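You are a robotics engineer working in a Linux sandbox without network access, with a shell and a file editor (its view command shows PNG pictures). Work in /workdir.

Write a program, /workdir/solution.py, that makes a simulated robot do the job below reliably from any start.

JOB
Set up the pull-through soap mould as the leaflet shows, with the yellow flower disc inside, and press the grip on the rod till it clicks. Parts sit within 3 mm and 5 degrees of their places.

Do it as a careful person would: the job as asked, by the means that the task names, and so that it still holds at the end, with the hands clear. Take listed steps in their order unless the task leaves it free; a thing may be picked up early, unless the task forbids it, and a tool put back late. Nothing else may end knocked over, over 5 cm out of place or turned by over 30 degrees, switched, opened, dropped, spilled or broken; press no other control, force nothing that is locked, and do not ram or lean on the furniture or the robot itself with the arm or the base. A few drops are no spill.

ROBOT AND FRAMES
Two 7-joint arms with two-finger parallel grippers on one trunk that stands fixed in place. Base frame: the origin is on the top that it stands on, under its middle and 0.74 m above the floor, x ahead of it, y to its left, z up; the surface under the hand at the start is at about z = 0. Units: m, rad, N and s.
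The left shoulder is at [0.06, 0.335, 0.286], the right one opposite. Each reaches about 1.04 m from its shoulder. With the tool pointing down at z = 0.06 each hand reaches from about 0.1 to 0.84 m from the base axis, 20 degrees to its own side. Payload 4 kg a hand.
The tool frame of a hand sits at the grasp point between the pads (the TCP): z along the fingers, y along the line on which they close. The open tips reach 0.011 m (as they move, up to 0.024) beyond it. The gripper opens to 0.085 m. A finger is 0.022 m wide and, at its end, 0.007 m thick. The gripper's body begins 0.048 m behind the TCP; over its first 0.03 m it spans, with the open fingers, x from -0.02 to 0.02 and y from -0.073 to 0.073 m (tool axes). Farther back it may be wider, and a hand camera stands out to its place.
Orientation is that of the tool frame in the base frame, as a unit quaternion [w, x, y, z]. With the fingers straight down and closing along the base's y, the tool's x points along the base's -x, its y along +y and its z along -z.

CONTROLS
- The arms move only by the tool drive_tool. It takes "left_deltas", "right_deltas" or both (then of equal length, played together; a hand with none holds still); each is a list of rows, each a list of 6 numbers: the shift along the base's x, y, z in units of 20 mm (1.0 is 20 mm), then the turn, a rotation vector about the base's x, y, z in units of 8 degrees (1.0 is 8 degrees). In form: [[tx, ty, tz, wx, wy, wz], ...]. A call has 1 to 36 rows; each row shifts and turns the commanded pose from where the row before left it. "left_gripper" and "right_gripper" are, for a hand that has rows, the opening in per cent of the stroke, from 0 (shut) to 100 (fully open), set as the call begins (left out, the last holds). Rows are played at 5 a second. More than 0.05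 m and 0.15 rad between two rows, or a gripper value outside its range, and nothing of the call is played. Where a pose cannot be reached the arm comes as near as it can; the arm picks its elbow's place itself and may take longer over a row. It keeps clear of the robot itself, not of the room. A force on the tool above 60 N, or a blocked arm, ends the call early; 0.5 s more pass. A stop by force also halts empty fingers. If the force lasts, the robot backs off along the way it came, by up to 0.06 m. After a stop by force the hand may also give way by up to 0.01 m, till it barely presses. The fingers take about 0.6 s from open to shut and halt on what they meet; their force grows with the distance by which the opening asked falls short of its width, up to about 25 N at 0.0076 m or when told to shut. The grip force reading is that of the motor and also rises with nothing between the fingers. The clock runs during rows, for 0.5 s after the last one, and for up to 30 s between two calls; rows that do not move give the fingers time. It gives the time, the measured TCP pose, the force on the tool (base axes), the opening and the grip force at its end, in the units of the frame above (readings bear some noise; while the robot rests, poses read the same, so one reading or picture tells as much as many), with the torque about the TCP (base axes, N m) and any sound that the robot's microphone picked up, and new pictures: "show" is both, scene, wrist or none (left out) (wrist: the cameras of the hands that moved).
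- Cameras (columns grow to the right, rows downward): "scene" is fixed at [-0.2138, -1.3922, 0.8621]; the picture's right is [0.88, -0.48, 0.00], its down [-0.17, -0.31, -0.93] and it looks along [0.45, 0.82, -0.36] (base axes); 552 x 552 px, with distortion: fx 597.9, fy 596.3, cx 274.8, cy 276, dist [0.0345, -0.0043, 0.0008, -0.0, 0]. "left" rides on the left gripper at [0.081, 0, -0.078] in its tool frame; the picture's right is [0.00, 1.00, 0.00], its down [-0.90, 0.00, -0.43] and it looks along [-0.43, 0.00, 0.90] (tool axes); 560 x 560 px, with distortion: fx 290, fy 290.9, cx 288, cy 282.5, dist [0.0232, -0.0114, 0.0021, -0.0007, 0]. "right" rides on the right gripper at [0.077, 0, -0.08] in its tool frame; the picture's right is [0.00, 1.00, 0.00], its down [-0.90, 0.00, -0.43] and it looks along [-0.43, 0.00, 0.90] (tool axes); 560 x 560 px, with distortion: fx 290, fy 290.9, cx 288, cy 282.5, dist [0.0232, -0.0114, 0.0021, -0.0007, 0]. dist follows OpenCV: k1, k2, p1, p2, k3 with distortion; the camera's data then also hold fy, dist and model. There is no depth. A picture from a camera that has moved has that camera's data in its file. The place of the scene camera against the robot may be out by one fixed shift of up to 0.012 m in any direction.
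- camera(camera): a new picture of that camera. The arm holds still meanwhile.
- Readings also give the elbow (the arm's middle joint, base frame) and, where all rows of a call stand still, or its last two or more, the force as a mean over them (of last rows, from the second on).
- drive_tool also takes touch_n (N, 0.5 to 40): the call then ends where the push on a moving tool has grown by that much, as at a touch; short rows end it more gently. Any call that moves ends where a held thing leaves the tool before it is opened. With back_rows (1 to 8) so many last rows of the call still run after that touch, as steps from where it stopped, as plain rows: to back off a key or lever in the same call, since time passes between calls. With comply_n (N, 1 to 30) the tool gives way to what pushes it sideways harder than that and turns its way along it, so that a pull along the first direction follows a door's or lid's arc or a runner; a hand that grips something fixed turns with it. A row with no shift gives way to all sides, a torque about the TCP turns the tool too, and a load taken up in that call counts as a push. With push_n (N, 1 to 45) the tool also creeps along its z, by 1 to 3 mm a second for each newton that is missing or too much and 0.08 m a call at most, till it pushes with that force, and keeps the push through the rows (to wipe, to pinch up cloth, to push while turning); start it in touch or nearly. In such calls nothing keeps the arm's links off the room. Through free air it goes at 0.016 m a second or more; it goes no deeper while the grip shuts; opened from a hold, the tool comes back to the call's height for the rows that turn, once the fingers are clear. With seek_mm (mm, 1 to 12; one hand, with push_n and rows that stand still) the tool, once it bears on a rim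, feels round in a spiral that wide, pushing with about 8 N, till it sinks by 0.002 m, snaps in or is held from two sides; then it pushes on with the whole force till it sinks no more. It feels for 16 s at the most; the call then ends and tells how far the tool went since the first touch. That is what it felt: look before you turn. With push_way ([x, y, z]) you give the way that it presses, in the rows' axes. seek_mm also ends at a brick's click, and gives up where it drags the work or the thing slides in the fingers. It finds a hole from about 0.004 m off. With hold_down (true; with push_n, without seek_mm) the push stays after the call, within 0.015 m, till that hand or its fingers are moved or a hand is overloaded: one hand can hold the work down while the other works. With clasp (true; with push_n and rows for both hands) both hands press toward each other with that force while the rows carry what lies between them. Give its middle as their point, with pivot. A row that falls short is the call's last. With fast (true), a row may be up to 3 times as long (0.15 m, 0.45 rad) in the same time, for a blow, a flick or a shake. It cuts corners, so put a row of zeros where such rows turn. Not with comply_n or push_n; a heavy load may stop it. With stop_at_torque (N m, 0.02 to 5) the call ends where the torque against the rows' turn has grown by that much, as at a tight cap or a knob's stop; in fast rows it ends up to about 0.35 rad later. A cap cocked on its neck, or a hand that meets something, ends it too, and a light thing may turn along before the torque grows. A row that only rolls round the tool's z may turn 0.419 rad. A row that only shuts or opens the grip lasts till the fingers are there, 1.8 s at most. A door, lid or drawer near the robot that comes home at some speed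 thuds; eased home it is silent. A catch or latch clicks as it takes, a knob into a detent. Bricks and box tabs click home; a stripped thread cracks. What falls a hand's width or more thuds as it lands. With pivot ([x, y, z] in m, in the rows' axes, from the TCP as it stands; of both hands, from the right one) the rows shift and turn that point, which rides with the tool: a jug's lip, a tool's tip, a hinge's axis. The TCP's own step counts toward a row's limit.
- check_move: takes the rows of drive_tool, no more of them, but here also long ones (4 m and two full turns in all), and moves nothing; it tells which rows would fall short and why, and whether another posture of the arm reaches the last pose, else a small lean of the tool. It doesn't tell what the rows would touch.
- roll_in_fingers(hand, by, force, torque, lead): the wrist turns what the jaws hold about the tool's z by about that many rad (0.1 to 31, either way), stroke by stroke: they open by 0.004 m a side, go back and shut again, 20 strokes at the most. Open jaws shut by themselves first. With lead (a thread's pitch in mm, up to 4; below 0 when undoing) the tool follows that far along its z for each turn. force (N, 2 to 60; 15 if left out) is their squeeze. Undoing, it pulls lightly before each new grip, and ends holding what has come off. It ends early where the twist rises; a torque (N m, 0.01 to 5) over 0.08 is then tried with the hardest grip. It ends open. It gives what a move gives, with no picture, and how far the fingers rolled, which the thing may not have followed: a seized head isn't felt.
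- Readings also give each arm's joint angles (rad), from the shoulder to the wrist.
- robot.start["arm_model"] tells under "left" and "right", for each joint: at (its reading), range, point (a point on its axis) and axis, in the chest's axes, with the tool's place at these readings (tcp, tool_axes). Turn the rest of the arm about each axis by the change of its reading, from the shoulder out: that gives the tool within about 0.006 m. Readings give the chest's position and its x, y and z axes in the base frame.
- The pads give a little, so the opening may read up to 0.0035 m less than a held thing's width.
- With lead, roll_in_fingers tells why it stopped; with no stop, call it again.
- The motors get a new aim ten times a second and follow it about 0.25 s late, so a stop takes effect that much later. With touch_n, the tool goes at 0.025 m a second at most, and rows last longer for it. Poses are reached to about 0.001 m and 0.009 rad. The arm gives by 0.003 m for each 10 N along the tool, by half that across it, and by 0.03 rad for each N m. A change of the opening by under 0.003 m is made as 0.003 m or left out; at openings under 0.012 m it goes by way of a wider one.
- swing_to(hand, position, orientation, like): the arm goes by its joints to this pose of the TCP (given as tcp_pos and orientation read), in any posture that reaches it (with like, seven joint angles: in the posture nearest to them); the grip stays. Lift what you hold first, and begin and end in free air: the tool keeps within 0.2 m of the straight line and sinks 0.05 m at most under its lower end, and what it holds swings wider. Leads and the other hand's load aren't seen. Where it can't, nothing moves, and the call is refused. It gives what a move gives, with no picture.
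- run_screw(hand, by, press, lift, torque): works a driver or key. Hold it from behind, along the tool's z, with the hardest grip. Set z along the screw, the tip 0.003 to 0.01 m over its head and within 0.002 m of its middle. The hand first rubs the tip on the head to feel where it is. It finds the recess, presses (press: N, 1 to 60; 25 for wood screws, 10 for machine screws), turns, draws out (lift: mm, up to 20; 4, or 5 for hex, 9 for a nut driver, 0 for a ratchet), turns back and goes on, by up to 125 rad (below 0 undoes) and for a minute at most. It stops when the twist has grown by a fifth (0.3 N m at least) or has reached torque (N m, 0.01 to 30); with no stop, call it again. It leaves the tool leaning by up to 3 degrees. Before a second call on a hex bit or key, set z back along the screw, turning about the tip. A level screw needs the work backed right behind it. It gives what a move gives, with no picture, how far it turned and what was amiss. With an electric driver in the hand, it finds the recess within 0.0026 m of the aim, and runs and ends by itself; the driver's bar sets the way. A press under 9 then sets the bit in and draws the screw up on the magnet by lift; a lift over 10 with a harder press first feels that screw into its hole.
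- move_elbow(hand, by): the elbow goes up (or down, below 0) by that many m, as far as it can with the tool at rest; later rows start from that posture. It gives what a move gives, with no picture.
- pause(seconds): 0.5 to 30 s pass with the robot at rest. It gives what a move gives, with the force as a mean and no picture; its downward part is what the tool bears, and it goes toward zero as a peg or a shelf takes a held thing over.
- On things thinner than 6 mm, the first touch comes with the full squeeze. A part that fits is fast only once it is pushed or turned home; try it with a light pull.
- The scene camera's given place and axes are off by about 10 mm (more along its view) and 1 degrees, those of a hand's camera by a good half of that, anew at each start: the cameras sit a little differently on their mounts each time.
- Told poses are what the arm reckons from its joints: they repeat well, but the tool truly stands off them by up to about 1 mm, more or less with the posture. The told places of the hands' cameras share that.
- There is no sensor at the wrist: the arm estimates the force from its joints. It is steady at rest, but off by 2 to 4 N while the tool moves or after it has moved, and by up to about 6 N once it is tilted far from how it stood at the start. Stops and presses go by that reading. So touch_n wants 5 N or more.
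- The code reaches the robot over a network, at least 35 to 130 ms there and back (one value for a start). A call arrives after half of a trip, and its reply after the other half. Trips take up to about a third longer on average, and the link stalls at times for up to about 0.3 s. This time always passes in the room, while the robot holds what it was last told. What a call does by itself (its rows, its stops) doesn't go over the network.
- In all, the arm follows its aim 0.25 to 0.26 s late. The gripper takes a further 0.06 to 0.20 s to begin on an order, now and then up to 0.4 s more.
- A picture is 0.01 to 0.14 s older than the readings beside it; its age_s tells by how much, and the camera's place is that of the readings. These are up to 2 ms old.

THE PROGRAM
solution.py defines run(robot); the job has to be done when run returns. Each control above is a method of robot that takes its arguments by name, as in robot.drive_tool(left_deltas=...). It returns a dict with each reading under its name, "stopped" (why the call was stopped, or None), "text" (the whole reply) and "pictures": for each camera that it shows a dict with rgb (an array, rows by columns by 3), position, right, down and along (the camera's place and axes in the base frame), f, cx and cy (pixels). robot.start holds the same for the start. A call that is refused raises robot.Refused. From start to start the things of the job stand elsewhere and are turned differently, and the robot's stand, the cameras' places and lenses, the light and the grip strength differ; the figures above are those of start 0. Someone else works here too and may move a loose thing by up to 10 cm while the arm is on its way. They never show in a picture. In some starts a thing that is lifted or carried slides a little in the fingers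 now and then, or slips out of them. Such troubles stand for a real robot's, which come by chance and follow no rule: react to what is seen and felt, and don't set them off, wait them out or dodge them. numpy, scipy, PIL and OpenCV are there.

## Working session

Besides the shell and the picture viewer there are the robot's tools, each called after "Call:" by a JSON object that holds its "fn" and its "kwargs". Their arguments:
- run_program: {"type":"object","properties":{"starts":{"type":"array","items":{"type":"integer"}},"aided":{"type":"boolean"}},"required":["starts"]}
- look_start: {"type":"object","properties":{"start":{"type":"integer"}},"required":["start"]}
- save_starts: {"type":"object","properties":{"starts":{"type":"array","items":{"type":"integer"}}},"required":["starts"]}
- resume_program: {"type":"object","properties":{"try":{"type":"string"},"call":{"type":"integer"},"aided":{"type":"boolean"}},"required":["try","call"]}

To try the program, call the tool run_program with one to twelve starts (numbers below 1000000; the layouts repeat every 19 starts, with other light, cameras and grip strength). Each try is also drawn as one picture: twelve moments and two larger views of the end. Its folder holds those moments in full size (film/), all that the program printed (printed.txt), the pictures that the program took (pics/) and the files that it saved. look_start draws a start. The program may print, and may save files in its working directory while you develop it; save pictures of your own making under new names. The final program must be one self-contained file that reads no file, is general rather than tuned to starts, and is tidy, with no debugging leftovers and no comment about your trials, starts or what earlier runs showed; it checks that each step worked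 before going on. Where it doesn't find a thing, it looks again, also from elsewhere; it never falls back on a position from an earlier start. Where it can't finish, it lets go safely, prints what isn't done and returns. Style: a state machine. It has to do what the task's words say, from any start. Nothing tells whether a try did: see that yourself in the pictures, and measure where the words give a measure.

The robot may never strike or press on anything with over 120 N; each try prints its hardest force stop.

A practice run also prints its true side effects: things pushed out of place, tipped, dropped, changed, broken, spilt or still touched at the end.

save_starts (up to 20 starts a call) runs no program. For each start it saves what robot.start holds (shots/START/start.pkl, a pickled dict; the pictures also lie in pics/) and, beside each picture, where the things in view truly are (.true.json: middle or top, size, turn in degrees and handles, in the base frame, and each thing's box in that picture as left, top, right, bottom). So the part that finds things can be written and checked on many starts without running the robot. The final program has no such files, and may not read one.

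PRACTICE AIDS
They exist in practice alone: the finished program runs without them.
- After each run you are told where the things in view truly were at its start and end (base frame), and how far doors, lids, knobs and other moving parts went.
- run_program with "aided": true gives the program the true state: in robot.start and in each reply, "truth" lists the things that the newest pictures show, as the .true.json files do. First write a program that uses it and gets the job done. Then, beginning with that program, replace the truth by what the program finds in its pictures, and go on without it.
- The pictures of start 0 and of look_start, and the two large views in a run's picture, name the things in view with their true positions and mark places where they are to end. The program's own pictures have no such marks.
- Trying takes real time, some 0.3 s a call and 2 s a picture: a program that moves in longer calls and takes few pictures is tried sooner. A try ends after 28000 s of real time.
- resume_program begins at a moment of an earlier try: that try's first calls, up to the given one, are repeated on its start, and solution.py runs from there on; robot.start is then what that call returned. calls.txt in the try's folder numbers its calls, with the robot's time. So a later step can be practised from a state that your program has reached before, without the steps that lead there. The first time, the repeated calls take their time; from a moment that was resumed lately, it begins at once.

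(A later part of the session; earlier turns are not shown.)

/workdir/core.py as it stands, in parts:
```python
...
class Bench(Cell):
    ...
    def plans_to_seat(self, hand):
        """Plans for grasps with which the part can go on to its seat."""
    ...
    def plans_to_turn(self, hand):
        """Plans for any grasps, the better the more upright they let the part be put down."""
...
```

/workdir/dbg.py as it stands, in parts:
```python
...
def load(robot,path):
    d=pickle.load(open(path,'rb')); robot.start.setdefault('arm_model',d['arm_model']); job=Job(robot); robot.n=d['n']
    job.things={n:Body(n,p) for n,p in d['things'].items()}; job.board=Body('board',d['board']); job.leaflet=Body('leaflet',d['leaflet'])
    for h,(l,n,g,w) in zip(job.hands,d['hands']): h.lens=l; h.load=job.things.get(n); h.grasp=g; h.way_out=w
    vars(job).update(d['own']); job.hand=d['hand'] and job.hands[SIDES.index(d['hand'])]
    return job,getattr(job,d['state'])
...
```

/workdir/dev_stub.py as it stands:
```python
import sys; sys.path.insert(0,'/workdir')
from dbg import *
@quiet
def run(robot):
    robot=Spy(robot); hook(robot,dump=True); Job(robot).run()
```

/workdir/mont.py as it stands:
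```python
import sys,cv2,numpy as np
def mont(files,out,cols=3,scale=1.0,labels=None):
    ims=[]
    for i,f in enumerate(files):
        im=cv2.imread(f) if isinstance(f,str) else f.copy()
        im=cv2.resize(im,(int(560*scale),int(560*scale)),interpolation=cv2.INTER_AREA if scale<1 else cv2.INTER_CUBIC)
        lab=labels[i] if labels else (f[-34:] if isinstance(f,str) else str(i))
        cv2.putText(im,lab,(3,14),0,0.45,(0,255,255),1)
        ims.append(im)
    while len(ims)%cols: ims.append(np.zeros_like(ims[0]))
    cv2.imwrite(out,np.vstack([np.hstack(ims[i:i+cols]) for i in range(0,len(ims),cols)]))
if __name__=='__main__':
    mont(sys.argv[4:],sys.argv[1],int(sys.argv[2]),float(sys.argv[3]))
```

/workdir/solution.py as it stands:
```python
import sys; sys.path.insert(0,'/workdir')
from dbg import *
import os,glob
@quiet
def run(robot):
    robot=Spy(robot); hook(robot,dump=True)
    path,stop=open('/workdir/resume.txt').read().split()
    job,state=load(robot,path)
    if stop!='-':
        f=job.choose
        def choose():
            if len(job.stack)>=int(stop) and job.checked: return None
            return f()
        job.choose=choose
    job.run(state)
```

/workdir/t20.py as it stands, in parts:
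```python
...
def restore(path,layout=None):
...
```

Call:
{"fn": "resume_program", "kwargs": {"try": "runs/024_start5", "call": 178, "aided": true}}

```text
start 5: the program ran to its end; ended at 426 s after 35 calls; force stops 0; side effects: none; picture: runs/026_start5/film.png
truly, at the start (base frame, m): column mould foot middle [0.27, 0.085, 0.028], turned -90.0 degrees; mould end cap middle [0.36, -0.05, 0.023], turned -52.0 degrees; pull rod middle [0.424, -0.093, 0.032], turned 0.0 degrees; flower pattern disc middle [0.428, 0.364, 0.018], turned -159.0 degrees; mould pipe middle [0.353, 0.307, 0.069], turned 63.0 degrees; guide collar middle [0.203, -0.021, 0.018], turned 3.0 degrees; pouring spout middle [0.362, -0.158, 0.033], turned 78.0 degrees; rod grip middle [0.448, 0.107, 0.022], turned 45.0 degrees; star pattern disc middle [0.285, 0.188, 0.018], turned -90.0 degrees; wheel pattern disc middle [0.285, 0.332, 0.018], turned -90.0 degrees; leaflet middle [0.578, 0.084, 0.133], turned -90.0 degrees; column mould kit board middle [0.33, 0.085, 0.018], turned -90.0 degrees; leaflet middle [0.556, 0.085, 0.773], turned 90.0 degrees
truly, at the end (base frame, m): column mould foot middle [0.27, 0.085, 0.028], turned -90.0 degrees; mould end cap middle [0.27, 0.086, 0.049], turned -157.0 degrees; pull rod middle [0.27, 0.085, 0.132], turned 150.0 degrees; mould pipe middle [0.27, 0.086, 0.103], turned 79.0 degrees; guide collar middle [0.203, -0.021, 0.018], turned 3.0 degrees; pouring spout middle [0.362, -0.158, 0.033], turned 78.0 degrees; rod grip middle [0.448, 0.107, 0.022], turned 45.0 degrees; column mould kit board middle [0.33, 0.085, 0.018], turned -90.0 degrees; star pattern disc middle [0.285, 0.188, 0.018], turned -90.0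 degrees; wheel pattern disc middle [0.285, 0.332, 0.018], turned -90.0 degrees; leaflet middle [0.578, 0.084, 0.133], turned -90.0 degrees
```

```bash
cd /workdir && cut -c1-250 $(ls -d runs/*_start5 | tail -1)/log.txt
```

```text
== press pipe right #178 t366 real 0
   step [ 0.1  0.4 16.3] [-0.1 -0.4 -0.7] [1.5 1.  1. ] 0.0412
   step [ 0.2  0.4 15.1] [ 0.  -0.6 -1. ] [1.6 1.5 1.3] 0.0412
   step [ 1.3  0.4 14.1] [-1.  -0.7 -1.5] [2.6 0.9 1.6] 0.0417
   step [ 0.4  0.4 14. ] [-0.9 -0.9 -2.9] [3.6 1.6 3.3] 0.0417
   step [ 0.5  0.5 13.8] [-0.6 -1.1 -4.2] [3.  1.9 6.6] 0.0417
   step [ 0.2  0.6 13.7] [-0.2 -1.3 -5.6] [2.2 1.3 8.6] 0.0417
   step [ 0.8  0.4 13.5] [-0.6 -1.5 -6.9] [1.1 1.8 9.5] 0.042
   step [ 0.7  0.9 12.2] [-1.1 -2.  -7.1] [2.5 2.9 9.1] 0.042
   step [ 0.4  0.3 11.1] [-1.  -1.7 -7.5] [ 1.5  0.6 11.8] 0.0325
   step [0.5 0.2 8.9] [-1.2 -1.8 -6.8] [ 1.4  0.8 10.7] 0.0417
   step [0.6 0.  8.7] [-1.5 -1.6 -8.1] [ 0.6  1.3 12.8] 0.042
   step [0.3 0.2 7.4] [-1.7 -1.6 -8.3] [ 2.2 -0.7 13.3] 0.042
   step [0.2 0.3 4.4] [-1.4 -2.  -6.8] [0.6 1.7 9.9] 0.0445
   step [0.3 0.1 4.5] [-1.6 -1.8 -8.4] [ 3.5 -0.7 11.3] 0.0389
   step [0.5 0.4 4. ] [-1.4 -2.3 -9.4] [ 2.5  1.1 12.7] 0.0389
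   step [0.3 0.7 2.6] [-1.2 -2.8 -9.5] [ 2.   1.3 13.2] 0.0384
   step [0.4 0.3 1.7] [ -1.2  -2.8 -10.1] [ 2.2  1.2 14.8] 0.0384
   step [0.2 0.2 1.3] [ -1.   -2.8 -11.2] [ 1.6  0.8 17.5] 0.0384
   #206 drive_tool stopped in row 2 (right hand): the held thing left the tool; the commanded pose is now the measured one
   eased [ 0.7  3.4 12.6] [ 1.2 -0.4 -0.1]
== inspect pipe right #209 t413 real 55
  fit1 #213 | foot d[0.5 1.4 0.1] 0.1° t0.1 s0.56/585 err[-0.6 1.5 -1.7] T0
  among2 #213 | rod d[0.0 -0.1 1.0] 0.0° t0.0 s0.62/132 err[-0.6 1.3 -0.2] T0
  among3 #213 | pipe d[-0.3 -0.4 1.7] 0.4° t0.2 s0.65/325 err[-0.9 -0.1 0.6] T0
  fit4 #213 | foot d[-0.1 -0.2 -0.0] 0.1° t0.0 s0.55/596 err[-0.7 1.3 -1.7] T0 | pipe d[0.1 0.4 -1.2] 0.0° t0.2 s0.66/321 err[-0.8 0.3 -0.6] T0 | rod d[-0.1 0.0 -0.4] 0.1° t0.1 s0.60/128 err[-0.6 1.3 -0.6] T0
RESULT pipe [-0.  -0.2  0.6] 0.2
```

```bash
cd /workdir; for s in 2 5 7 10; do ls -l --time-style=+%H:%M runs/024_start$s/s0021.pkl runs/024_start$s/s0024.pkl runs/024_start$s/log.txt runs/024_start$s/film.png 2>/dev/null | awk '{printf "%s %s; ",$6,$7}'; echo; done; du -sh runs; df -h . | tail -1; cp dev_stub.py solution.py
```

```text
00:00 runs/024_start2/film.png; 09:51 runs/024_start2/log.txt; 09:15 runs/024_start2/s0024.pkl; 
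00:00 runs/024_start5/film.png; 09:50 runs/024_start5/log.txt; 09:15 runs/024_start5/s0021.pkl; 
00:00 runs/024_start7/film.png; 09:39 runs/024_start7/log.txt; 09:15 runs/024_start7/s0021.pkl; 
00:00 runs/024_start10/film.png; 09:47 runs/024_start10/log.txt; 09:15 runs/024_start10/s0021.pkl; 
2.0G	runs
/dev/vda        252G  3.5G   78G   5% /
```

Call:
{"fn": "run_program", "kwargs": {"starts": [0,1,3,4,8,12,15,17], "aided": true}}

```text
start 0: the program ran to its end; ended at 867 s after 418 calls; force stops 0; side effects: none; picture: runs/027_start0/film.png
truly, at the start (base frame, m): column mould foot middle [0.231, 0.078, 0.028], turned -116.0 degrees; mould end cap middle [0.393, 0.075, 0.023], turned -171.0 degrees; pull rod middle [0.424, -0.093, 0.032], turned 0.0 degrees; flower pattern disc middle [0.428, 0.385, 0.015], turned -42.0 degrees; mould pipe middle [0.202, 0.25, 0.069], turned 103.0 degrees; guide collar middle [0.23, -0.053, 0.018], turned 87.0 degrees; pouring spout middle [0.334, -0.06, 0.033], turned -29.0 degrees; rod grip middle [0.44, 0.14, 0.022], turned 12.0 degrees; leaflet middle [0.577, 0.046, 0.133], turned -89.0 degrees; column mould kit board middle [0.33, 0.085, 0.018], turned -90.0 degrees; star pattern disc middle [0.285, 0.188, 0.018], turned -90.0 degrees; wheel pattern disc middle [0.285, 0.332, 0.018], turned -90.0 degrees; leaflet middle [0.556, 0.085, 0.773], turned 90.0 degrees
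truly, at the end (base frame, m): column mould foot middle [0.231, 0.078, 0.028], turned -116.0 degrees; mould end cap middle [0.231, 0.078, 0.049], turned 177.0 degrees; pull rod middle [0.231, 0.078, 0.132], turned 139.0 degrees; mould pipe middle [0.231, 0.079, 0.103], turned 94.0 degrees; guide collar middle [0.232, 0.079, 0.159], turned 105.0 degrees; pouring spout middle [0.232, 0.078, 0.177], turned -175.0 degrees; rod grip middle [0.231, 0.078, 0.226], turned -25.0 degrees; star pattern disc middle [0.285, 0.188, 0.018], turned -90.0 degrees
carry (disc): the disc slipped out of the fingers
The mould is set up.

start 1: the program ran to its end; ended at 515 s after 269 calls; force stops 0; side effects: none; picture: runs/027_start1/film.png
truly, at the start (base frame, m): column mould foot middle [0.17, -0.073, 0.027], turned 91.0 degrees; mould end cap middle [0.357, 0.213, 0.023], turned 165.0 degrees; pull rod middle [0.38, -0.039, 0.032], turned 1.0 degrees; flower pattern disc middle [0.282, 0.321, 0.018], turned 2.0 degrees; mould pipe middle [0.382, 0.419, 0.069], turned 94.0 degrees; guide collar middle [0.21, 0.027, 0.018], turned -94.0 degrees; pouring spout middle [0.302, -0.174, 0.019], turned 50.0 degrees; rod grip middle [0.361, 0.118, 0.022], turned -176.0 degrees; leaflet middle [0.53, 0.135, 0.133], turned -90.0 degrees; column mould kit board middle [0.282, 0.137, 0.018], turned -89.0 degrees; star pattern disc middle [0.235, 0.239, 0.018], turned -89.0 degrees; wheel pattern disc middle [0.232, 0.383, 0.018], turned -89.0 degrees
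truly, at the end (base frame, m): column mould foot middle [0.188, -0.063, 0.027], turned 92.0 degrees; mould end cap middle [0.357, 0.213, 0.023], turned 166.0 degrees; pull rod middle [0.384, -0.039, 0.032], turned 2.0 degrees; flower pattern disc middle [0.283, 0.321, 0.018], turned 2.0 degrees; mould pipe middle [0.382, 0.42, 0.069], turned 94.0 degrees; guide collar middle [0.212, 0.027, 0.018], turned -94.0 degrees; pouring spout middle [0.318, -0.182, 0.019], turned 2.0 degrees; rod grip middle [0.362, 0.118, 0.022], turned -176.0 degrees; wheel pattern disc middle [0.232, 0.383, 0.018], turned -89.0 degrees; star pattern disc middle [0.236, 0.239, 0.018], turned -89.0 degrees
level_foot (cap): the foot does not stand level
level_foot (cap): the foot does not stand level
level_foot (cap): the foot does not stand level
level_foot (cap): the foot does not stand level
level_foot (cap): the foot does not stand level
level_foot (cap): the foot does not stand level
level_foot (cap): the foot does not stand level
level_foot (cap): the foot does not stand level
level_foot (cap): the foot does not stand level
level_foot (cap): the foot does not stand level
Not done: the cap, rod, disc, pipe, collar, spout, grip.

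start 3: the program ran to its end; ended at 779 s after 370 calls; force stops 0; side effects: none; picture: runs/027_start3/film.png
truly, at the start (base frame, m): column mould foot middle [0.269, 0.064, 0.028], turned -91.0 degrees; mould end cap middle [0.357, 0.163, 0.023], turned 174.0 degrees; pull rod middle [0.42, -0.117, 0.032], turned -1.0 degrees; flower pattern disc middle [0.306, -0.053, 0.018], turned 37.0 degrees; mould pipe middle [0.505, 0.412, 0.025], turned -38.0 degrees; guide collar middle [0.353, -0.179, 0.018], turned 44.0 degrees; pouring spout middle [0.203, -0.121, 0.033], turned -174.0 degrees; rod grip middle [0.413, 0.049, 0.022], turned 174.0 degrees; wheel pattern disc middle [0.287, 0.31, 0.018], turned -91.0 degrees; star pattern disc middle [0.285, 0.166, 0.018], turned -91.0 degrees; leaflet middle [0.58, 0.085, 0.133], turned -90.0 degrees; column mould kit board middle [0.329, 0.063, 0.018], turned -91.0 degrees; leaflet middle [0.556, 0.085, 0.773], turned 90.0 degrees
truly, at the end (base frame, m): column mould foot middle [0.269, 0.064, 0.028], turned -91.0 degrees; mould end cap middle [0.269, 0.064, 0.049], turned -171.0 degrees; pull rod middle [0.269, 0.065, 0.132], turned 149.0 degrees; mould pipe middle [0.269, 0.065, 0.103], turned -139.0 degrees; guide collar middle [0.269, 0.065, 0.159], turned 28.0 degrees; pouring spout middle [0.269, 0.064, 0.177], turned 110.0 degrees; rod grip middle [0.269, 0.065, 0.226], turned -172.0 degrees
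The mould is set up.

start 4: the program ran to its end; ended at 862 s after 407 calls; force stops 0; side effects: none; picture: runs/027_start4/film.png
truly, at the start (base frame, m): column mould foot middle [0.22, 0.085, 0.028], turned -90.0 degrees; mould end cap middle [0.347, 0.055, 0.023], turned -169.0 degrees; pull rod middle [0.374, -0.093, 0.032], turned 0.0 degrees; flower pattern disc middle [0.203, 0.262, 0.018], turned -112.0 degrees; mould pipe middle [0.37, 0.347, 0.069], turned -99.0 degrees; guide collar middle [0.292, -0.095, 0.018], turned 144.0 degrees; pouring spout middle [0.112, -0.038, 0.018], turned -63.0 degrees; rod grip middle [0.349, 0.132, 0.022], turned 49.0 degrees; leaflet middle [0.524, 0.081, 0.133], turned -89.0 degrees; column mould kit board middle [0.28, 0.085, 0.018], turned -90.0 degrees; wheel pattern disc middle [0.235, 0.332, 0.018], turned -90.0 degrees; star pattern disc middle [0.235, 0.188, 0.018], turned -90.0 degrees
truly, at the end (base frame, m): column mould foot middle [0.22, 0.085, 0.028], turned -90.0 degrees; mould end cap middle [0.22, 0.085, 0.049], turned -109.0 degrees; pull rod middle [0.22, 0.085, 0.132], turned 135.0 degrees; mould pipe middle [0.221, 0.085, 0.103], turned -85.0 degrees; guide collar middle [0.221, 0.085, 0.159], turned 38.0 degrees; pouring spout middle [0.221, 0.085, 0.177], turned -105.0 degrees; rod grip middle [0.22, 0.085, 0.226], turned 78.0 degrees; wheel pattern disc middle [0.235, 0.332, 0.018], turned -90.0 degrees; star pattern disc middle [0.235, 0.188, 0.018], turned -90.0 degrees
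The mould is set up.

start 8: the program ran to its end; ended at 845 s after 396 calls; force stops 0; side effects: none; picture: runs/027_start8/film.png
truly, at the start (base frame, m): column mould foot middle [0.211, 0.061, 0.027], turned -102.0 degrees; mould end cap middle [0.389, 0.265, 0.023], turned 69.0 degrees; pull rod middle [0.42, -0.064, 0.032], turned 0.0 degrees; flower pattern disc middle [0.191, 0.285, 0.017], turned -115.0 degrees; mould pipe middle [0.478, 0.485, 0.025], turned -24.0 degrees; guide collar middle [0.355, -0.157, 0.018], turned 177.0 degrees; pouring spout middle [0.206, -0.066, 0.033], turned -147.0 degrees; rod grip middle [0.397, 0.126, 0.022], turned 120.0 degrees; column mould kit board middle [0.325, 0.114, 0.018], turned -90.0 degrees; leaflet middle [0.573, 0.12, 0.133], turned -89.0 degrees; star pattern disc middle [0.28, 0.217, 0.018], turned -90.0 degrees; wheel pattern disc middle [0.279, 0.361, 0.018], turned -90.0 degrees; leaflet middle [0.556, 0.135, 0.773], turned 90.0 degrees
truly, at the end (base frame, m): column mould foot middle [0.234, 0.061, 0.028], turned -101.0 degrees; mould end cap middle [0.235, 0.061, 0.049], turned 72.0 degrees; pull rod middle [0.235, 0.061, 0.132], turned 139.0 degrees; mould pipe middle [0.235, 0.061, 0.103], turned -101.0 degrees; guide collar middle [0.235, 0.062, 0.159], turned 62.0 degrees; pouring spout middle [0.234, 0.062, 0.177], turned -39.0 degrees; rod grip middle [0.236, 0.061, 0.226], turned -42.0 degrees
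The mould is set up.

start 12: the program ran to its end; ended at 883 s after 436 calls; force stops 0; side effects: none; picture: runs/027_start12/film.png
truly, at the start (base frame, m): column mould foot middle [0.145, 0.081, 0.026], turned 155.0 degrees; mould end cap middle [0.371, 0.126, 0.023], turned -4.0 degrees; pull rod middle [0.374, -0.093, 0.032], turned 0.0 degrees; flower pattern disc middle [0.258, 0.253, 0.018], turned 178.0 degrees; mould pipe middle [0.161, 0.288, 0.069], turned 166.0 degrees; guide collar middle [0.24, -0.04, 0.018], turned -90.0 degrees; pouring spout middle [0.186, -0.134, 0.033], turned 116.0 degrees; rod grip middle [0.295, -0.013, 0.022], turned 97.0 degrees; leaflet middle [0.53, 0.085, 0.133], turned -90.0 degrees; column mould kit board middle [0.28, 0.085, 0.018], turned -90.0 degrees; star pattern disc middle [0.235, 0.188, 0.018], turned -90.0 degrees; wheel pattern disc middle [0.235, 0.332, 0.018], turned -90.0 degrees
truly, at the end (base frame, m): column mould foot middle [0.189, 0.082, 0.028], turned 155.0 degrees; mould end cap middle [0.189, 0.082, 0.049], turned 16.0 degrees; pull rod middle [0.189, 0.082, 0.132], turned 140.0 degrees; mould pipe middle [0.189, 0.082, 0.103], turned 142.0 degrees; guide collar middle [0.189, 0.082, 0.159], turned -83.0 degrees; pouring spout middle [0.189, 0.083, 0.177], turned 167.0 degrees; rod grip middle [0.189, 0.082, 0.226], turned 28.0 degrees; wheel pattern disc middle [0.235, 0.332, 0.018], turned -90.0 degrees; star pattern disc middle [0.235, 0.188, 0.018], turned -90.0 degrees
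carry (disc): the disc slipped out of the fingers
carry (collar): the collar slipped out of the fingers
The mould is set up.

start 15: the program ran to its end; ended at 410 s after 226 calls; force stops 0; side effects: none; picture: runs/027_start15/film.png
truly, at the start (base frame, m): column mould foot middle [0.212, 0.136, 0.028], turned -91.0 degrees; mould end cap middle [0.352, 0.267, 0.023], turned -71.0 degrees; pull rod middle [0.364, -0.044, 0.032], turned -1.0 degrees; flower pattern disc middle [0.139, 0.318, 0.016], turned -93.0 degrees; mould pipe middle [0.453, 0.474, 0.025], turned -41.0 degrees; guide collar middle [0.202, -0.02, 0.018], turned 169.0 degrees; pouring spout middle [0.243, -0.12, 0.033], turned 1.0 degrees; rod grip middle [0.315, 0.118, 0.022], turned 95.0 degrees; leaflet middle [0.535, 0.118, 0.133], turned -90.0 degrees; column mould kit board middle [0.272, 0.135, 0.018], turned -91.0 degrees; wheel pattern disc middle [0.231, 0.383, 0.018], turned -91.0 degrees; star pattern disc middle [0.229, 0.239, 0.018], turned -91.0 degrees
truly, at the end (base frame, m): column mould foot middle [0.212, 0.136, 0.028], turned -91.0 degrees; mould end cap middle [0.212, 0.137, 0.05], turned -102.0 degrees; pull rod middle [0.213, 0.137, 0.133], turned 149.0 degrees; flower pattern disc middle [0.213, 0.137, 0.052], turned -128.0 degrees; mould pipe middle [0.453, 0.474, 0.025], turned -41.0 degrees; guide collar middle [0.202, -0.02, 0.018], turned 169.0 degrees; pouring spout middle [0.243, -0.12, 0.033], turned 1.0 degrees; rod grip middle [0.315, 0.118, 0.022], turned 95.0 degrees; wheel pattern disc middle [0.231, 0.383, 0.018], turned -91.0 degrees; star pattern disc middle [0.229, 0.239, 0.018], turned -91.0 degrees
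fetch (disc): there is no free way for the right arm
fetch (pipe): no hand can take the pipe
fetch (pipe): no hand can take the pipe
fetch (pipe): no hand can take the pipe
fetch (pipe): no hand can take the pipe
fetch (pipe): no hand can take the pipe
fetch (pipe): no hand can take the pipe
fetch (pipe): no hand can take the pipe
fetch (pipe): no hand can take the pipe
fetch (pipe): no hand can take the pipe
fetch (pipe): no hand can take the pipe
Not done: the pipe, collar, spout, grip.

start 17: the program ran to its end; ended at 712 s after 333 calls; force stops 0; side effects: none; picture: runs/027_start17/film.png
truly, at the start (base frame, m): column mould foot middle [0.274, 0.083, 0.028], turned -89.0 degrees; mould end cap middle [0.418, 0.168, 0.023], turned -172.0 degrees; pull rod middle [0.43, -0.094, 0.032], turned 1.0 degrees; flower pattern disc middle [0.197, 0.288, 0.016], turned 65.0 degrees; mould pipe middle [0.413, 0.33, 0.069], turned 151.0 degrees; guide collar middle [0.222, -0.105, 0.018], turned 83.0 degrees; pouring spout middle [0.373, -0.237, 0.018], turned 14.0 degrees; rod grip middle [0.439, 0.071, 0.022], turned 159.0 degrees; star pattern disc middle [0.288, 0.186, 0.018], turned -89.0 degrees; wheel pattern disc middle [0.286, 0.33, 0.018], turned -89.0 degrees; leaflet middle [0.58, 0.085, 0.133], turned -90.0 degrees; column mould kit board middle [0.334, 0.084, 0.018], turned -89.0 degrees
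truly, at the end (base frame, m): column mould foot middle [0.274, 0.083, 0.028], turned -89.0 degrees; mould end cap middle [0.274, 0.083, 0.049], turned -156.0 degrees; pull rod middle [0.274, 0.084, 0.132], turned 166.0 degrees; mould pipe middle [0.274, 0.083, 0.103], turned 120.0 degrees; guide collar middle [0.274, 0.083, 0.159], turned -81.0 degrees; pouring spout middle [0.274, 0.084, 0.177], turned -178.0 degrees; rod grip middle [0.274, 0.084, 0.226], turned -141.0 degrees; wheel pattern disc middle [0.286, 0.33, 0.018], turned -89.0 degrees; star pattern disc middle [0.288, 0.186, 0.018], turned -89.0 degrees
The mould is set up.
```

```bash
cd /workdir && head -60 runs/027_start1/log.txt | cut -c1-220; for s in 0 3 4 8 12 15 17; do echo "== $s"; grep -E "^(RESULT|   touch|   eased|   #.*heard)" runs/027_start$s/log.txt | cut -c1-48 | tr '\n' ';' | sed 's/  */ /g'; echo; done
```

```text
== orient None None #0 t0 real 0
== level_foot cap None #21 t40 real 81
  fit1 #26 | foot d[-0.6 1.4 0.0] 0.4° t2.6 s0.72/528 err[-0.3 0.9 -1.3] T2
  fit2 #28 | foot d[-0.1 0.1 0.0] 0.2° t2.7 s0.64/591 err[-0.4 1.0 -1.2] T2
  fit3 #30 | foot d[-0.1 -0.1 0.0] 0.0° t2.7 s0.55/617 err[-0.4 0.9 -1.2] T2
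  fit4 #42 | foot d[0.1 0.3 -4.7] 1.8° t1.8 s0.71/1132 err[-0.4 1.6 0.8] T2
level_foot (cap): the foot does not stand level
== recover cap left #42 t94 real 126
== level_foot cap left #46 t98 real 128
  fit5 #49 | foot d[0.3 -0.1 -0.1] 0.1° t1.8 s0.74/575 err[-0.1 1.5 0.8] T2
  fit6 #51 | foot d[0.0 -0.0 -0.0] 0.1° t1.8 s0.67/612 err[-0.1 1.4 0.7] T2
  fit7 #53 | foot d[-0.2 -0.2 -0.0] 0.1° t1.7 s0.57/654 err[-0.2 1.2 0.7] T2
  fit8 #65 | foot d[0.1 1.2 -2.2] 2.0° t1.8 s0.75/1144 err[-0.9 1.3 0.1] T2
level_foot (cap): the foot does not stand level
== recover cap left #65 t132 real 156
== level_foot cap left #69 t136 real 158
  fit9 #72 | foot d[0.2 -0.2 -0.0] 0.3° t1.9 s0.69/544 err[-0.7 1.1 0.0] T2
  fit10 #74 | foot d[-0.2 0.1 -0.0] 0.2° t2.0 s0.64/605 err[-0.8 1.2 0.0] T2
  fit11 #76 | foot d[0.1 -0.2 0.0] 0.1° t2.1 s0.59/642 err[-0.7 1.0 0.0] T2
  fit12 #88 | foot d[0.8 0.2 -2.8] 2.2° t1.8 s0.75/1144 err[-0.2 1.4 0.2] T2
level_foot (cap): the foot does not stand level
== recover cap left #88 t178 real 185
== level_foot cap left #92 t182 real 187
  fit13 #98 | foot d[0.5 -1.0 -0.0] 0.1° t1.9 s0.73/569 err[0.3 0.4 0.2] T2
  fit14 #100 | foot d[-0.2 0.2 -0.0] 0.1° t1.9 s0.65/645 err[0.1 0.5 0.1] T2
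  fit15 #102 | foot d[0.1 0.1 -0.0] 0.0° t1.9 s0.59/685 err[0.2 0.7 0.1] T2
  fit16 #114 | foot d[0.6 1.2 -2.4] 2.3° t2.1 s0.70/1158 err[0.9 0.8 0.0] T2
level_foot (cap): the foot does not stand level
== recover cap right #114 t219 real 213
== level_foot cap right #118 t223 real 215
  fit17 #122 | foot d[-0.1 -0.4 -0.0] 0.2° t2.0 s0.74/571 err[0.8 0.4 0.0] T2
  fit18 #124 | foot d[0.1 -0.1 -0.0] 0.1° t2.0 s0.67/645 err[0.9 0.3 -0.0] T2
  fit19 #126 | foot d[-0.1 0.1 -0.0] 0.1° t1.9 s0.66/684 err[0.7 0.4 -0.0] T2
  fit20 #138 | foot d[0.1 -0.4 -2.7] 2.3° t2.1 s0.73/1050 err[0.2 1.4 0.2] T2
level_foot (cap): the foot does not stand level
== recover cap right #138 t264 real 241
== level_foot cap right #142 t268 real 243
  fit21 #145 | foot d[0.2 -0.4 -0.0] 0.1° t2.2 s0.76/569 err[0.4 1.0 0.2] T2
  fit22 #147 | foot d[0.2 -0.2 -0.0] 0.1° t2.2 s0.68/655 err[0.5 0.8 0.1] T2
  fit23 #149 | foot d[0.0 0.1 -0.0] 0.2° t2.2 s0.63/691 err[0.6 0.8 0.1] T2
  fit24 #161 | foot d[0.7 0.7 -3.1] 2.4° t2.1 s0.69/1160 err[0.5 1.3 0.4] T2
level_foot (cap): the foot does not stand level
== recover cap right #161 t306 real 270
== level_foot cap right #165 t310 real 272
  fit25 #170 | foot d[-0.5 0.4 -0.0] 0.4° t2.0 s0.74/582 err[-0.0 1.7 0.3] T2
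  fit26 #172 | foot d[-0.2 0.3 -0.0] 0.2° t2.2 s0.66/615 err[-0.3 1.9 0.3] T2
  fit27 #174 | foot d[-0.2 -0.0 -0.0] 0.1° t2.3 s0.62/657 err[-0.4 1.9 0.3] T2
  fit28 #186 | foot d[0.7 0.1 -3.0] 1.1° t1.5 s0.75/1030 err[-0.5 1.7 0.5] T2
level_foot (cap): the foot does not stand level
== recover cap left #186 t356 real 303
== level_foot cap left #190 t360 real 304
  fit29 #195 | foot d[0.8 -0.6 -0.0] 0.4° t1.8 s0.69/549 err[0.2 1.1 0.4] T2
  fit30 #197 | foot d[0.0 -0.2 -0.0] 0.3° t2.0 s0.60/610 err[0.3 1.0 0.4] T2
  fit31 #199 | foot d[0.1 -0.1 -0.0] 0.2° t2.1 s0.56/631 err[0.4 0.9 0.4] T2
  fit32 #211 | foot d[-0.1 -0.5 -2.8] 2.8° t2.3 s0.71/1168 err[0.2 0.7 0.2] T2
level_foot (cap): the foot does not stand level
== recover cap right #211 t398 real 332
== level_foot cap right #215 t402 real 334
  fit33 #221 | foot d[-0.3 0.0 0.0] 0.7° t1.6 s0.77/566 err[-0.1 0.8 0.2] T2
  fit34 #223 | foot d[0.0 0.4 0.0] 0.2° t1.5 s0.72/631 err[-0.1 1.1 0.2] T2
== 0
 touch True proud 5.9 [ 2.1 2.3 -0.8]; eased [-0.2 -0.2 0. ] [0. 1. 1.];RESULT cap [ 0.1 -0.1 -0.3] 0.5; touch False proud -0.8 [2.1 1.7 0.5];RESULT rod [-0.5 -0.4 0.1] 0.1; touch False proud -1.3 [-1.2 -2.9 2.5];RESULT disc [-0.8 -0.3 0.2] 0.2; touch True proud 15.8 [ 3.5 -0.1 2.3]; eased [ 1.7 1. 20.1] [ 2.6 -2.2 -0.3];RESULT pipe [-0.2 -0.5 -0. ] 0.6; touch True proud 0.3 [ 0.7 -1. 4.3];RESULT collar [ 1.2 -0.3 -0.3] 0.3; touch False proud -0.0 [-2.3 1.1 11.4];RESULT spout [ 0.3 -1.2 -0.2] 0.2; touch False proud -0.3 [2.9 1.1 8.9]; #407 drive_tool heard: snap | [('heard', 'sna; eased [ 0.8 -1.2 -1.8] [-0.6 -1.7 0.8];RESULT grip [-0.4 -0.3 -0.8] 0.2;
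== 3
 touch False proud 0.4 [ 0.7 -2.6 11.1];RESULT cap [0.3 0.6 0.1] 0.2; touch False proud -0.5 [-0.6 -2.6 2.4];RESULT rod [0.2 0.5 1. ] 0.5; touch False proud -0.6 [-0.5 0. -0.7];RESULT disc [0.8 1.6 0.5] 0.2; touch True proud 12.4 [-0.9 0.3 -2.4]; eased [-0.3 -0.7 -0.6] [0.1 1.1 0.2];RESULT pipe [0.5 0.4 0.7] 0.1; touch False proud 0.5 [-1.3 -0.4 8. ];RESULT collar [ 0.1 0.7 -0. ] 0.2; touch False proud 0.3 [-0.6 2.5 11.2];RESULT spout [-0. 0.3 0.2] 0.2; touch False proud 0.3 [ 1.3 0.3 11.5]; #359 drive_tool heard: snap | [('heard', 'sna; eased [ 0. -0.1 -1.4] [-0.1 -1.4 1.7];RESULT grip [0.4 0.8 0.2] 0.1;
== 4
 touch True proud 6.0 [-0.6 0.6 0.4]; eased [ 0.3 -0.4 0.1] [0.5 1.1 0.9];RESULT cap [-0.1 -0.1 -0.3] 0.5; touch False proud -0.4 [ 1.6 -0.3 1. ];RESULT rod [0.1 0. 0.7] 0.1; touch False proud -0.9 [-0.9 1.1 -0.4];RESULT disc [-0.6 0.1 -0.1] 0.2; touch True proud 15.9 [ 0.8 2.2 -2.3]; eased [0.2 3.6 9.7] [-1.5 -1.5 -1.8];RESULT pipe [ 0.5 -0.5 0.3] 0.2; touch False proud 0.6 [ 0.9 -0.9 9.1];RESULT collar [0.4 0.2 0.1] 0.3; touch True proud 0.5 [3. 0.1 2.8];RESULT spout [ 1. -0. 0.2] 0.1; touch False proud 0.5 [ 1.9 1. 11.4]; #398 drive_tool heard: snap | [('heard', 'sna; eased [-1. 0.4 -0.7] [-0.1 -0.4 0.1];RESULT grip [-0.4 -0.1 0.1] 0.2;
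== 8
 touch True proud 1.9 [1.8 0. 3.2]; eased [-0.4 -0.7 -0.4] [-0.4 -0.5 1.3];RESULT cap [0.7 0.1 0.4] 0.9; touch False proud 0.1 [ 0.2 -2.3 5. ];RESULT rod [ 0.7 -0.3 0.8] 0.6; touch False proud -0.4 [ 0.4 -2.1 1.8];RESULT disc [ 0. -0.5 1.3] 0.3; touch True proud 12.1 [-1. -0.8 -3.2]; eased [ 2.1 -1.2 8. ] [ 0. 0.3 -1.2];RESULT pipe [ 0.4 -0.4 0.6] 0.4; touch False proud -0.4 [ 1.9 -3.4 7.4];RESULT collar [ 2. 0.5 -0.5] 0.1; touch False proud -0.3 [-1.6 2.4 8.7];RESULT spout [1.5 0.3 0.1] 0.1; touch False proud 0.1 [1.1 1.1 8.8]; #386 drive_tool heard: snap | [('heard', 'sna; eased [-0.8 -0.4 -1.9] [-0.9 0.1 2. ];RESULT grip [ 1.4 -0.1 -0.6] 0.2;
== 12
 touch False proud 1.4 [-0.4 -3.1 10.3];RESULT cap [0.7 0.4 1.2] 0.8; touch False proud 0.6 [ 0.3 -1.7 3.9];RESULT rod [0.7 0.6 1.2] 0.2; touch False proud -1.0 [ 0.8 -1. 0.6];RESULT disc [0.3 0.4 1.3] 0.2; touch True proud 13.1 [ 2.2 0.1 -2.1]; eased [-0.8 4.3 9.9] [-1. 0.7 -0.2];RESULT pipe [-0.9 -0.5 0.2] 0.1; touch False proud 0.1 [ 0.7 -1.1 8.6];RESULT collar [ 0.1 0.2 -0.6] 0.2; touch True proud -0.1 [1. 1.6 1.7];RESULT spout [ 0.5 -0.4 -0.2] 0.2; touch False proud 0.3 [-0.9 1.9 10.2]; #423 drive_tool heard: snap | [('heard', 'sna; eased [-1. -0.4 -1.2] [-1.7 0.4 0.3];RESULT grip [ 0. -0.5 -0.3] 0.3;
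== 15
 touch False proud 2.7 [-1.9 -1.2 12.8]; eased [-0.4 -0.7 1.2] [-0.8 0. 0.6];RESULT cap [-0. 0.6 0.8] 0.9; touch False proud 1.0 [-0.8 -2.9 3.9];RESULT rod [-0.4 0.8 1.1] 0.3; touch False proud -1.4 [-1. -0.9 0.6];RESULT disc [1. 0.6 1. ] 0.3;
== 17
 touch False proud 0.5 [-1.5 -0.6 9.8];RESULT cap [0.2 0.4 0.2] 0.4; touch False proud 0.2 [-0.1 0.9 5.3];RESULT rod [0.2 0.1 1. ] 0.2; touch False proud -1.1 [0.4 1.6 3.1];RESULT disc [0.3 0.5 1. ] 0.3; touch True proud 13.4 [ 2.1 2. -6.6]; eased [ 2.4 -1.8 13.1] [ 1. -0.8 -1.6];RESULT pipe [ 0.2 -0.2 0.2] 0.2; touch True proud 0.7 [-0.2 1.1 1. ];RESULT collar [ 0.3 -0.2 0.1] 0.1; touch False proud 0.6 [-1.9 0.3 9. ];RESULT spout [0.4 0.1 0.2] 0.3; touch False proud 1.0 [-0.8 1.4 9.7]; #323 drive_tool heard: snap | [('heard', 'sna; eased [ 0.4 -0.6 -0.7] [ 1.3 -1.7 -0.1];RESULT grip [ 0.1 -0.1 0.4] 0.0;
```

View /workdir/runs/027_start1/film.png

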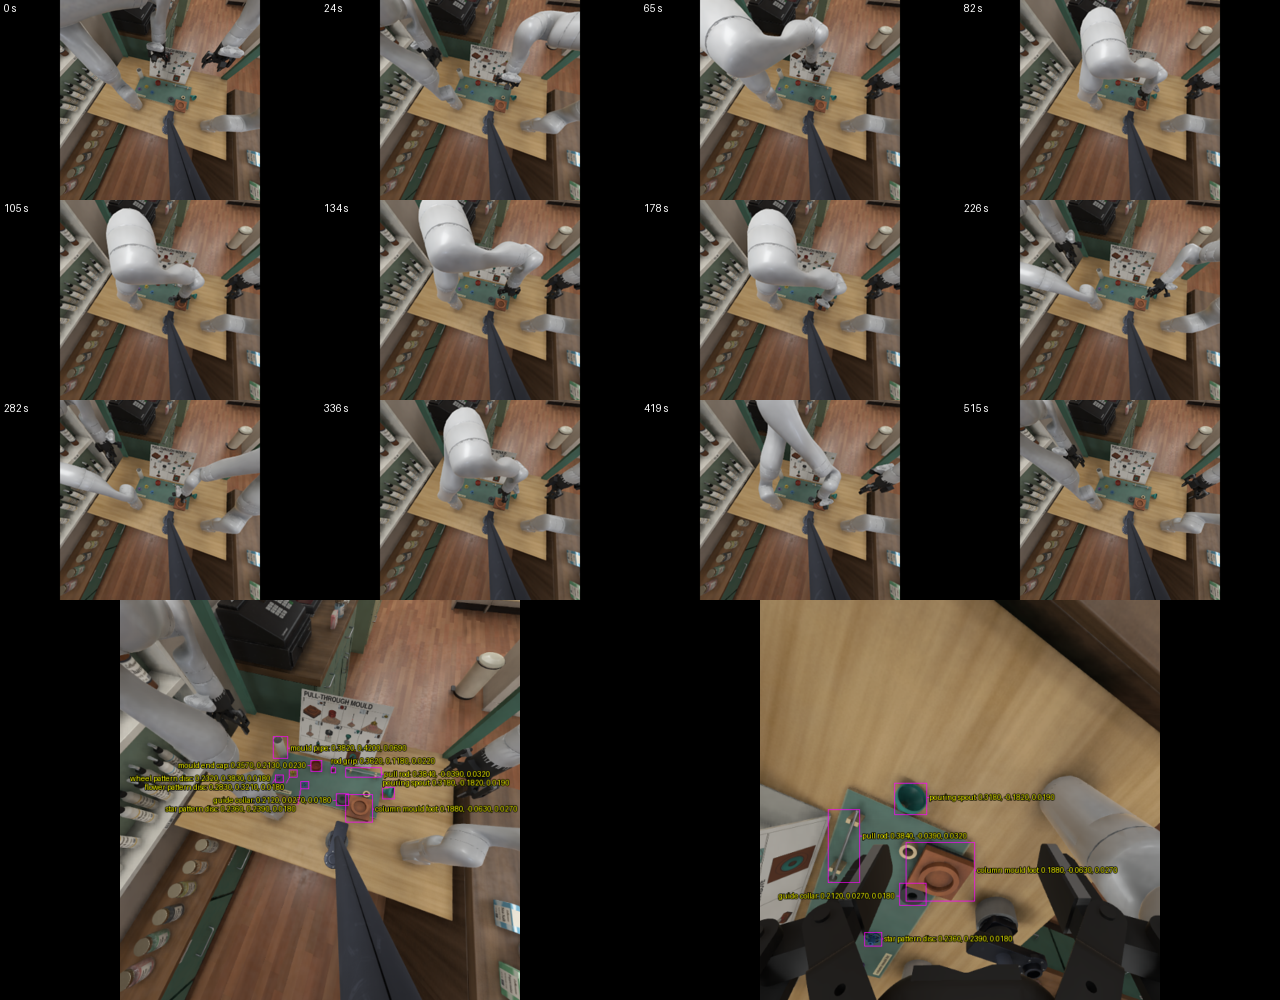

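```bash
cd /workdir && grep -nE "^(==|[a-z])" runs/027_start15/log.txt | sed -n '1,45p' | cut -c1-100 | tr '\n' ';'; cat > t23.py <<'EOF'
from t20 import *
import glob
f=sorted(glob.glob('runs/027_start15/s0*.pkl'))
for p in f:
    d=pickle.load(open(p,'rb'))
    if d['state']=='fetch' and d['own']['name']=='pipe': break
job,st=restore(p); print(p,st)
b=job.things['pipe']; print(b.middle,b.axis,job.leaflet.place,job.board.place, job.lost)
for h in job.hands:
    print(h.side,[len(p.options) for p in job.plans_to_seat(h)],[(len(p.runs),len(p.options)) for p in job.plans_to_turn(h)])
EOF
export OMP_NUM_THREADS=1 OPENBLAS_NUM_THREADS=1; python3 t23.py
```

```text
1:== orient None None #0 t0 real 0;2:== fetch cap None #24 t79 real 96;6:== carry cap right #36 t121 real 126;7:== aim cap right #37 t124 real 128;11:== seat cap right #49 t143 real 148;13:== press cap right #53 t150 real 152;24:== inspect cap right #72 t178 real 171;29:== fetch rod right #76 t190 real 179;33:== carry rod right #86 t207 real 193;35:== aim rod right #89 t220 real 203;39:== seat rod right #99 t238 real 222;41:== inspect rod right #103 t245 real 228;46:== fetch disc right #109 t263 real 239;67:fetch (disc): there is no free way for the right arm;68:== recover disc right #123 t292 real 256;70:== fetch disc right #127 t296 real 258;74:== carry disc right #138 t310 real 268;75:== aim disc right #141 t315 real 274;79:== seat disc right #152 t331 real 291;81:== inspect disc right #160 t346 real 308;87:== fetch pipe right #167 t365 real 321;88:fetch (pipe): no hand can take the pipe;89:== recover pipe right #167 t365 real 321;90:== fetch pipe right #171 t370 real 324;91:fetch (pipe): no hand can take the pipe;92:== recover pipe right #171 t370 real 325;93:== fetch pipe right #175 t374 real 327;94:fetch (pipe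): no hand can take the pipe;95:== recover pipe right #175 t374 real 327;96:== fetch pipe right #179 t378 real 330;97:fetch (pipe): no hand can take the pipe;98:== recover pipe right #179 t378 real 330;99:== fetch pipe right #183 t383 real 333;100:fetch (pipe): no hand can take the pipe;101:== recover pipe right #183 t383 real 333;102:== fetch pipe right #187 t387 real 336;103:fetch (pipe): no hand can take the pipe;104:== recover pipe right #187 t387 real 336;105:== fetch pipe right #191 t391 real 339;106:fetch (pipe): no hand can take the pipe;107:== recover pipe right #191 t391 real 339;108:== fetch pipe right #195 t395 real 342;109:fetch (pipe): no hand can take the pipe;110:== recover pipe right #195 t395 real 342;111:== fetch pipe right #199 t400 real 344;runs/027_start15/s0203.pkl give_up
[0.461 0.257 0.019] [ 0.005 -1.    -0.008] [0.443 0.109 0.   ] [ 0.274  0.134 -0.   ] []
left [] [(26, 0)]
right [] [(26, 0)]
```

```bash
cd /workdir && sed -n '46,68p' runs/027_start15/log.txt | cut -c1-260; grep -c '!! refused' runs/027_start*/log.txt; grep -h '!! refused' runs/02[47]_start*/log.txt | sed 's/\[.*//' | cut -c1-200 | sort | uniq -c; sed -n '1,26p' runs/027_start15/calls.txt | tr '\n' ';'; ls runs/027_start15/pics | head -30
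```

```text
== fetch disc right #109 t263 real 239
   !! refused swing_to it found no way there; nothing moved [0.14 0.32 0.11]
   !! refused swing_to it found no way there; nothing moved [0.14 0.32 0.11]
   !! refused swing_to it found no way there; nothing moved [0.14 0.32 0.11]
   !! refused swing_to it found no way there; nothing moved [0.14 0.31 0.12]
   !! refused swing_to it found no way there; nothing moved [0.14 0.3  0.13]
   !! refused swing_to it found no way there; nothing moved [0.14 0.32 0.11]
   !! refused swing_to it found no way there; nothing moved [0.14 0.32 0.11]
   !! refused swing_to it found no way there; nothing moved [0.14 0.32 0.11]
   !! refused swing_to it found no way there; nothing moved [0.14 0.31 0.11]
   !! refused swing_to it found no way there; nothing moved [0.14 0.31 0.11]
   !! refused swing_to it found no way there; nothing moved [0.14 0.32 0.11]
   !! refused swing_to it found no way there; nothing moved [0.14 0.32 0.11]
   !! refused swing_to it found no way there; nothing moved [0.14 0.32 0.11]
   !! refused swing_to it found no way there; nothing moved [0.14 0.31 0.11]
   !! refused swing_to it found no way there; nothing moved [0.14 0.31 0.11]
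   !! refused swing_to it found no way there; nothing moved [0.14 0.32 0.11]
   !! refused swing_to it found no way there; nothing moved [0.14 0.31 0.11]
   !! refused swing_to it found no way there; nothing moved [0.14 0.31 0.11]
   !! refused swing_to it found no way there; nothing moved [0.14 0.31 0.11]
   !! refused swing_to it found no way there; nothing moved [0.14 0.31 0.11]
fetch (disc): there is no free way for the right arm
== recover disc right #123 t292 real 256
runs/027_start0/log.txt:1
runs/027_start1/log.txt:0
runs/027_start12/log.txt:1
runs/027_start15/log.txt:21
runs/027_start17/log.txt:1
runs/027_start3/log.txt:2
runs/027_start4/log.txt:0
runs/027_start8/log.txt:1
     36    !! refused swing_to it found no way there; nothing moved 
1 1.2 s drive_tool;2 2.5 s drive_tool;3 4.8 s swing_to;4 15.2 s swing_to;5 17.3 s swing_to;6 24.6 s swing_to;7 31.4 s swing_to;8 31.5 s camera;9 36.6 s swing_to;10 36.9 s camera;11 42.2 s swing_to;12 42.3 s camera;13 46.0 s swing_to;14 46.1 s camera;15 50.4 s swing_to;16 62.8 s swing_to;17 62.9 s camera;18 68.3 s swing_to;19 68.4 s camera;20 74.0 s swing_to;21 74.1 s camera;22 76.5 s swing_to;23 76.6 s camera;24 78.7 s swing_to;25 100.2 s drive_tool;26 103.2 s swing_to;000_left.json
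000_left.png
000_right.json
000_right.png
000_scene.json
000_scene.png
011_left.json
011_left.png
014_left.json
014_left.png
017_left.json
017_left.png
019_left.json
019_left.png
024_right.json
024_right.png
027_right.json
027_right.png
030_right.json
030_right.png
032_right.json
032_right.png
040_right.json
040_right.png
043_right.json
043_right.png
045_right.json
045_right.png
054_left.json
054_left.png
```

```bash
cd /workdir && cat devlib.py | head -40; cat runs/027_start15/pics/011_left.json; echo; cat dv.py; head -30 t16.py
```

```text
import numpy as np, cv2, pickle, os
from scipy.spatial.transform import Rotation as Rot
DOWN=np.array([[-1.,0,0],[0,1,0],[0,0,-1]])
def q2R(q): return Rot.from_quat([q[1],q[2],q[3],q[0]]).as_matrix()
def R2q(R):
    x,y,z,w=Rot.from_matrix(R).as_quat(); return [w,x,y,z]
def Rz(d): return Rot.from_euler('z',d,degrees=True).as_matrix()
def Ry(d): return Rot.from_euler('y',d,degrees=True).as_matrix()
def Rx(d): return Rot.from_euler('x',d,degrees=True).as_matrix()
class Arm:
    def __init__(s,robot,side):
        s.r=robot; s.side=side; s.take(robot.start); s.cp=s.p.copy(); s.cR=s.R.copy()
    def take(s,o):
        s.o=o; s.p=np.array(o[s.side+'_tcp_pos']); s.R=q2R(o[s.side+'_orientation']); s.f=np.array(o[s.side+'_force']); s.open=o[s.side+'_opening']
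    def rows(s,p,R,step=0.04,turn=0.14,p0=None,R0=None):
        p0=s.cp if p0 is None else p0; R0=s.cR if R0 is None else R0
        d=np.array(p)-p0; w=Rot.from_matrix(R@R0.T).as_rotvec()
        n=max(1,int(np.ceil(max(np.linalg.norm(d)/step,np.linalg.norm(w)/turn))))
        return [list(map(float,np.r_[d/n/0.02,np.degrees(w)/n/8]))]*n
    def go(s,p,R=None,grip=None,step=0.04,turn=0.14,tail=0,verbose=True,**kw):
        R=s.cR if R is None else R
        rows=s.rows(p,R,step,turn)+[[0.]*6]*tail
        while rows:
            a={s.side+'_deltas':rows[:36]}; rows=rows[36:]
            if grip is not None: a[s.side+'_gripper']=grip
            o=s.r.drive_tool(**a,**kw); s.take(o)
            if o['stopped']: break
        s.cp=np.array(p,float); s.cR=R.copy()
        if o['stopped'] or 'out of reach' in o['text']: s.cp=s.p.copy(); s.cR=s.R.copy(); print('   !!',[l for l in o['text'].split('\n') if 'reach' in l or 'stop' in l])
        if verbose: print(s.side,'go',np.round(p,4),'->',s.p,'ang',round(np.degrees(Rot.from_matrix(R@s.R.T).magnitude()),2),'F',s.f,'open',s.open,'stop',o['stopped'],'t',o['t'])
        return o
    def pic(s,name=None):
        o=s.r.camera(camera=s.side); p=o['pictures'][s.side]
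        if name: pickle.dump((p,o.get('truth')),open(name+'.pkl','wb'))
        return p
CAM_T=np.array([0.079,0,-0.079]); CAM_ALONG=np.array([-0.43,0,0.903])
def truth(o,name):
    for t in o['truth']:
        if t['name']==name: return t
def view_pose(target,dist,tilt=0,yaw=0):
{"position": [0.1444, 0.2988, 0.3801], "right": [0.0003, 1.0, -0.001], "down": [0.9282, 0.0001, 0.3721], "along": [0.3721, -0.001, -0.9282], "f": 290.0, "cx": 288.0, "cy": 282.5, "fy": 290.9, "dist": [0.0232, -0.0114, 0.0021, -0.0007, 0], "model": "radial", "age_s": 0.023}
from core import *
import pickle
from mont import mont
def q2R(q): return Rotation.from_quat([q[1],q[2],q[3],q[0]]).as_matrix()
NAMES={'column mould foot':'foot','mould end cap':'cap','pull rod':'rod','flower pattern disc':'disc','mould pipe':'pipe','guide collar':'collar','pouring spout':'spout','rod grip':'grip','star pattern disc':'star','wheel pattern disc':'wheel','column mould kit board':'board','leaflet':'leaflet'}
def load2(path):
    d=pickle.load(open(path,'rb')); lenses={k:Lens() for k in SIDES}; views=[]
    for s in d['shots']:
        f,h=s['screens']; keep=h[:,1]<0.2
        views.append(View(s['pic'],lenses[s['side']],(f[keep],h[keep])))
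    return d,lenses,views
def draw(view,bodies,zoom=1,crop=None,gain=1.3,size=560,others=None):
    im=cv2.convertScaleAbs(view.image[:,:,::-1],alpha=gain)
    x0=y0=0
    if crop is not None:
        c=view.project(crop); h=size/zoom/2; x0,y0=c[0]-h,c[1]-h
    M=np.array([[zoom,0,-x0*zoom],[0,zoom,-y0*zoom]],float)
    im=cv2.warpAffine(im,M,(size,size),flags=cv2.INTER_CUBIC)
    for b in bodies:
        e=b.edges(view,others or bodies)
        if e is None: continue
        for u in e[1]: cv2.circle(im,tuple(np.round((u-[x0,y0])*zoom*16).astype(int)),16 if zoom>1 else 8,(255,0,255),-1,cv2.LINE_AA,4)
    return im
from mock import *
job=Dry(5)
for st in('orient','choose','fetch','carry','seat'): getattr(job,st)()
hand,part,body=job.hand,job.part,job.things['cap']
opening,height,force=part.press
home=pose(body.at(height),job.foot.pose[:3,:3])@pose(UP*fingertip(opening),leaning(0,0))
print(body.place,job.foot.place,home)
hand.set_fingers(opening)
for o in job.obstacles(hand,[body],margin=MM/2):
    c=clearance([o],(shifted(home,UP*0.005))[None],hand.points(pitch=0.012))
    if c[0]<0.02: print(o,c,vars(o))
```

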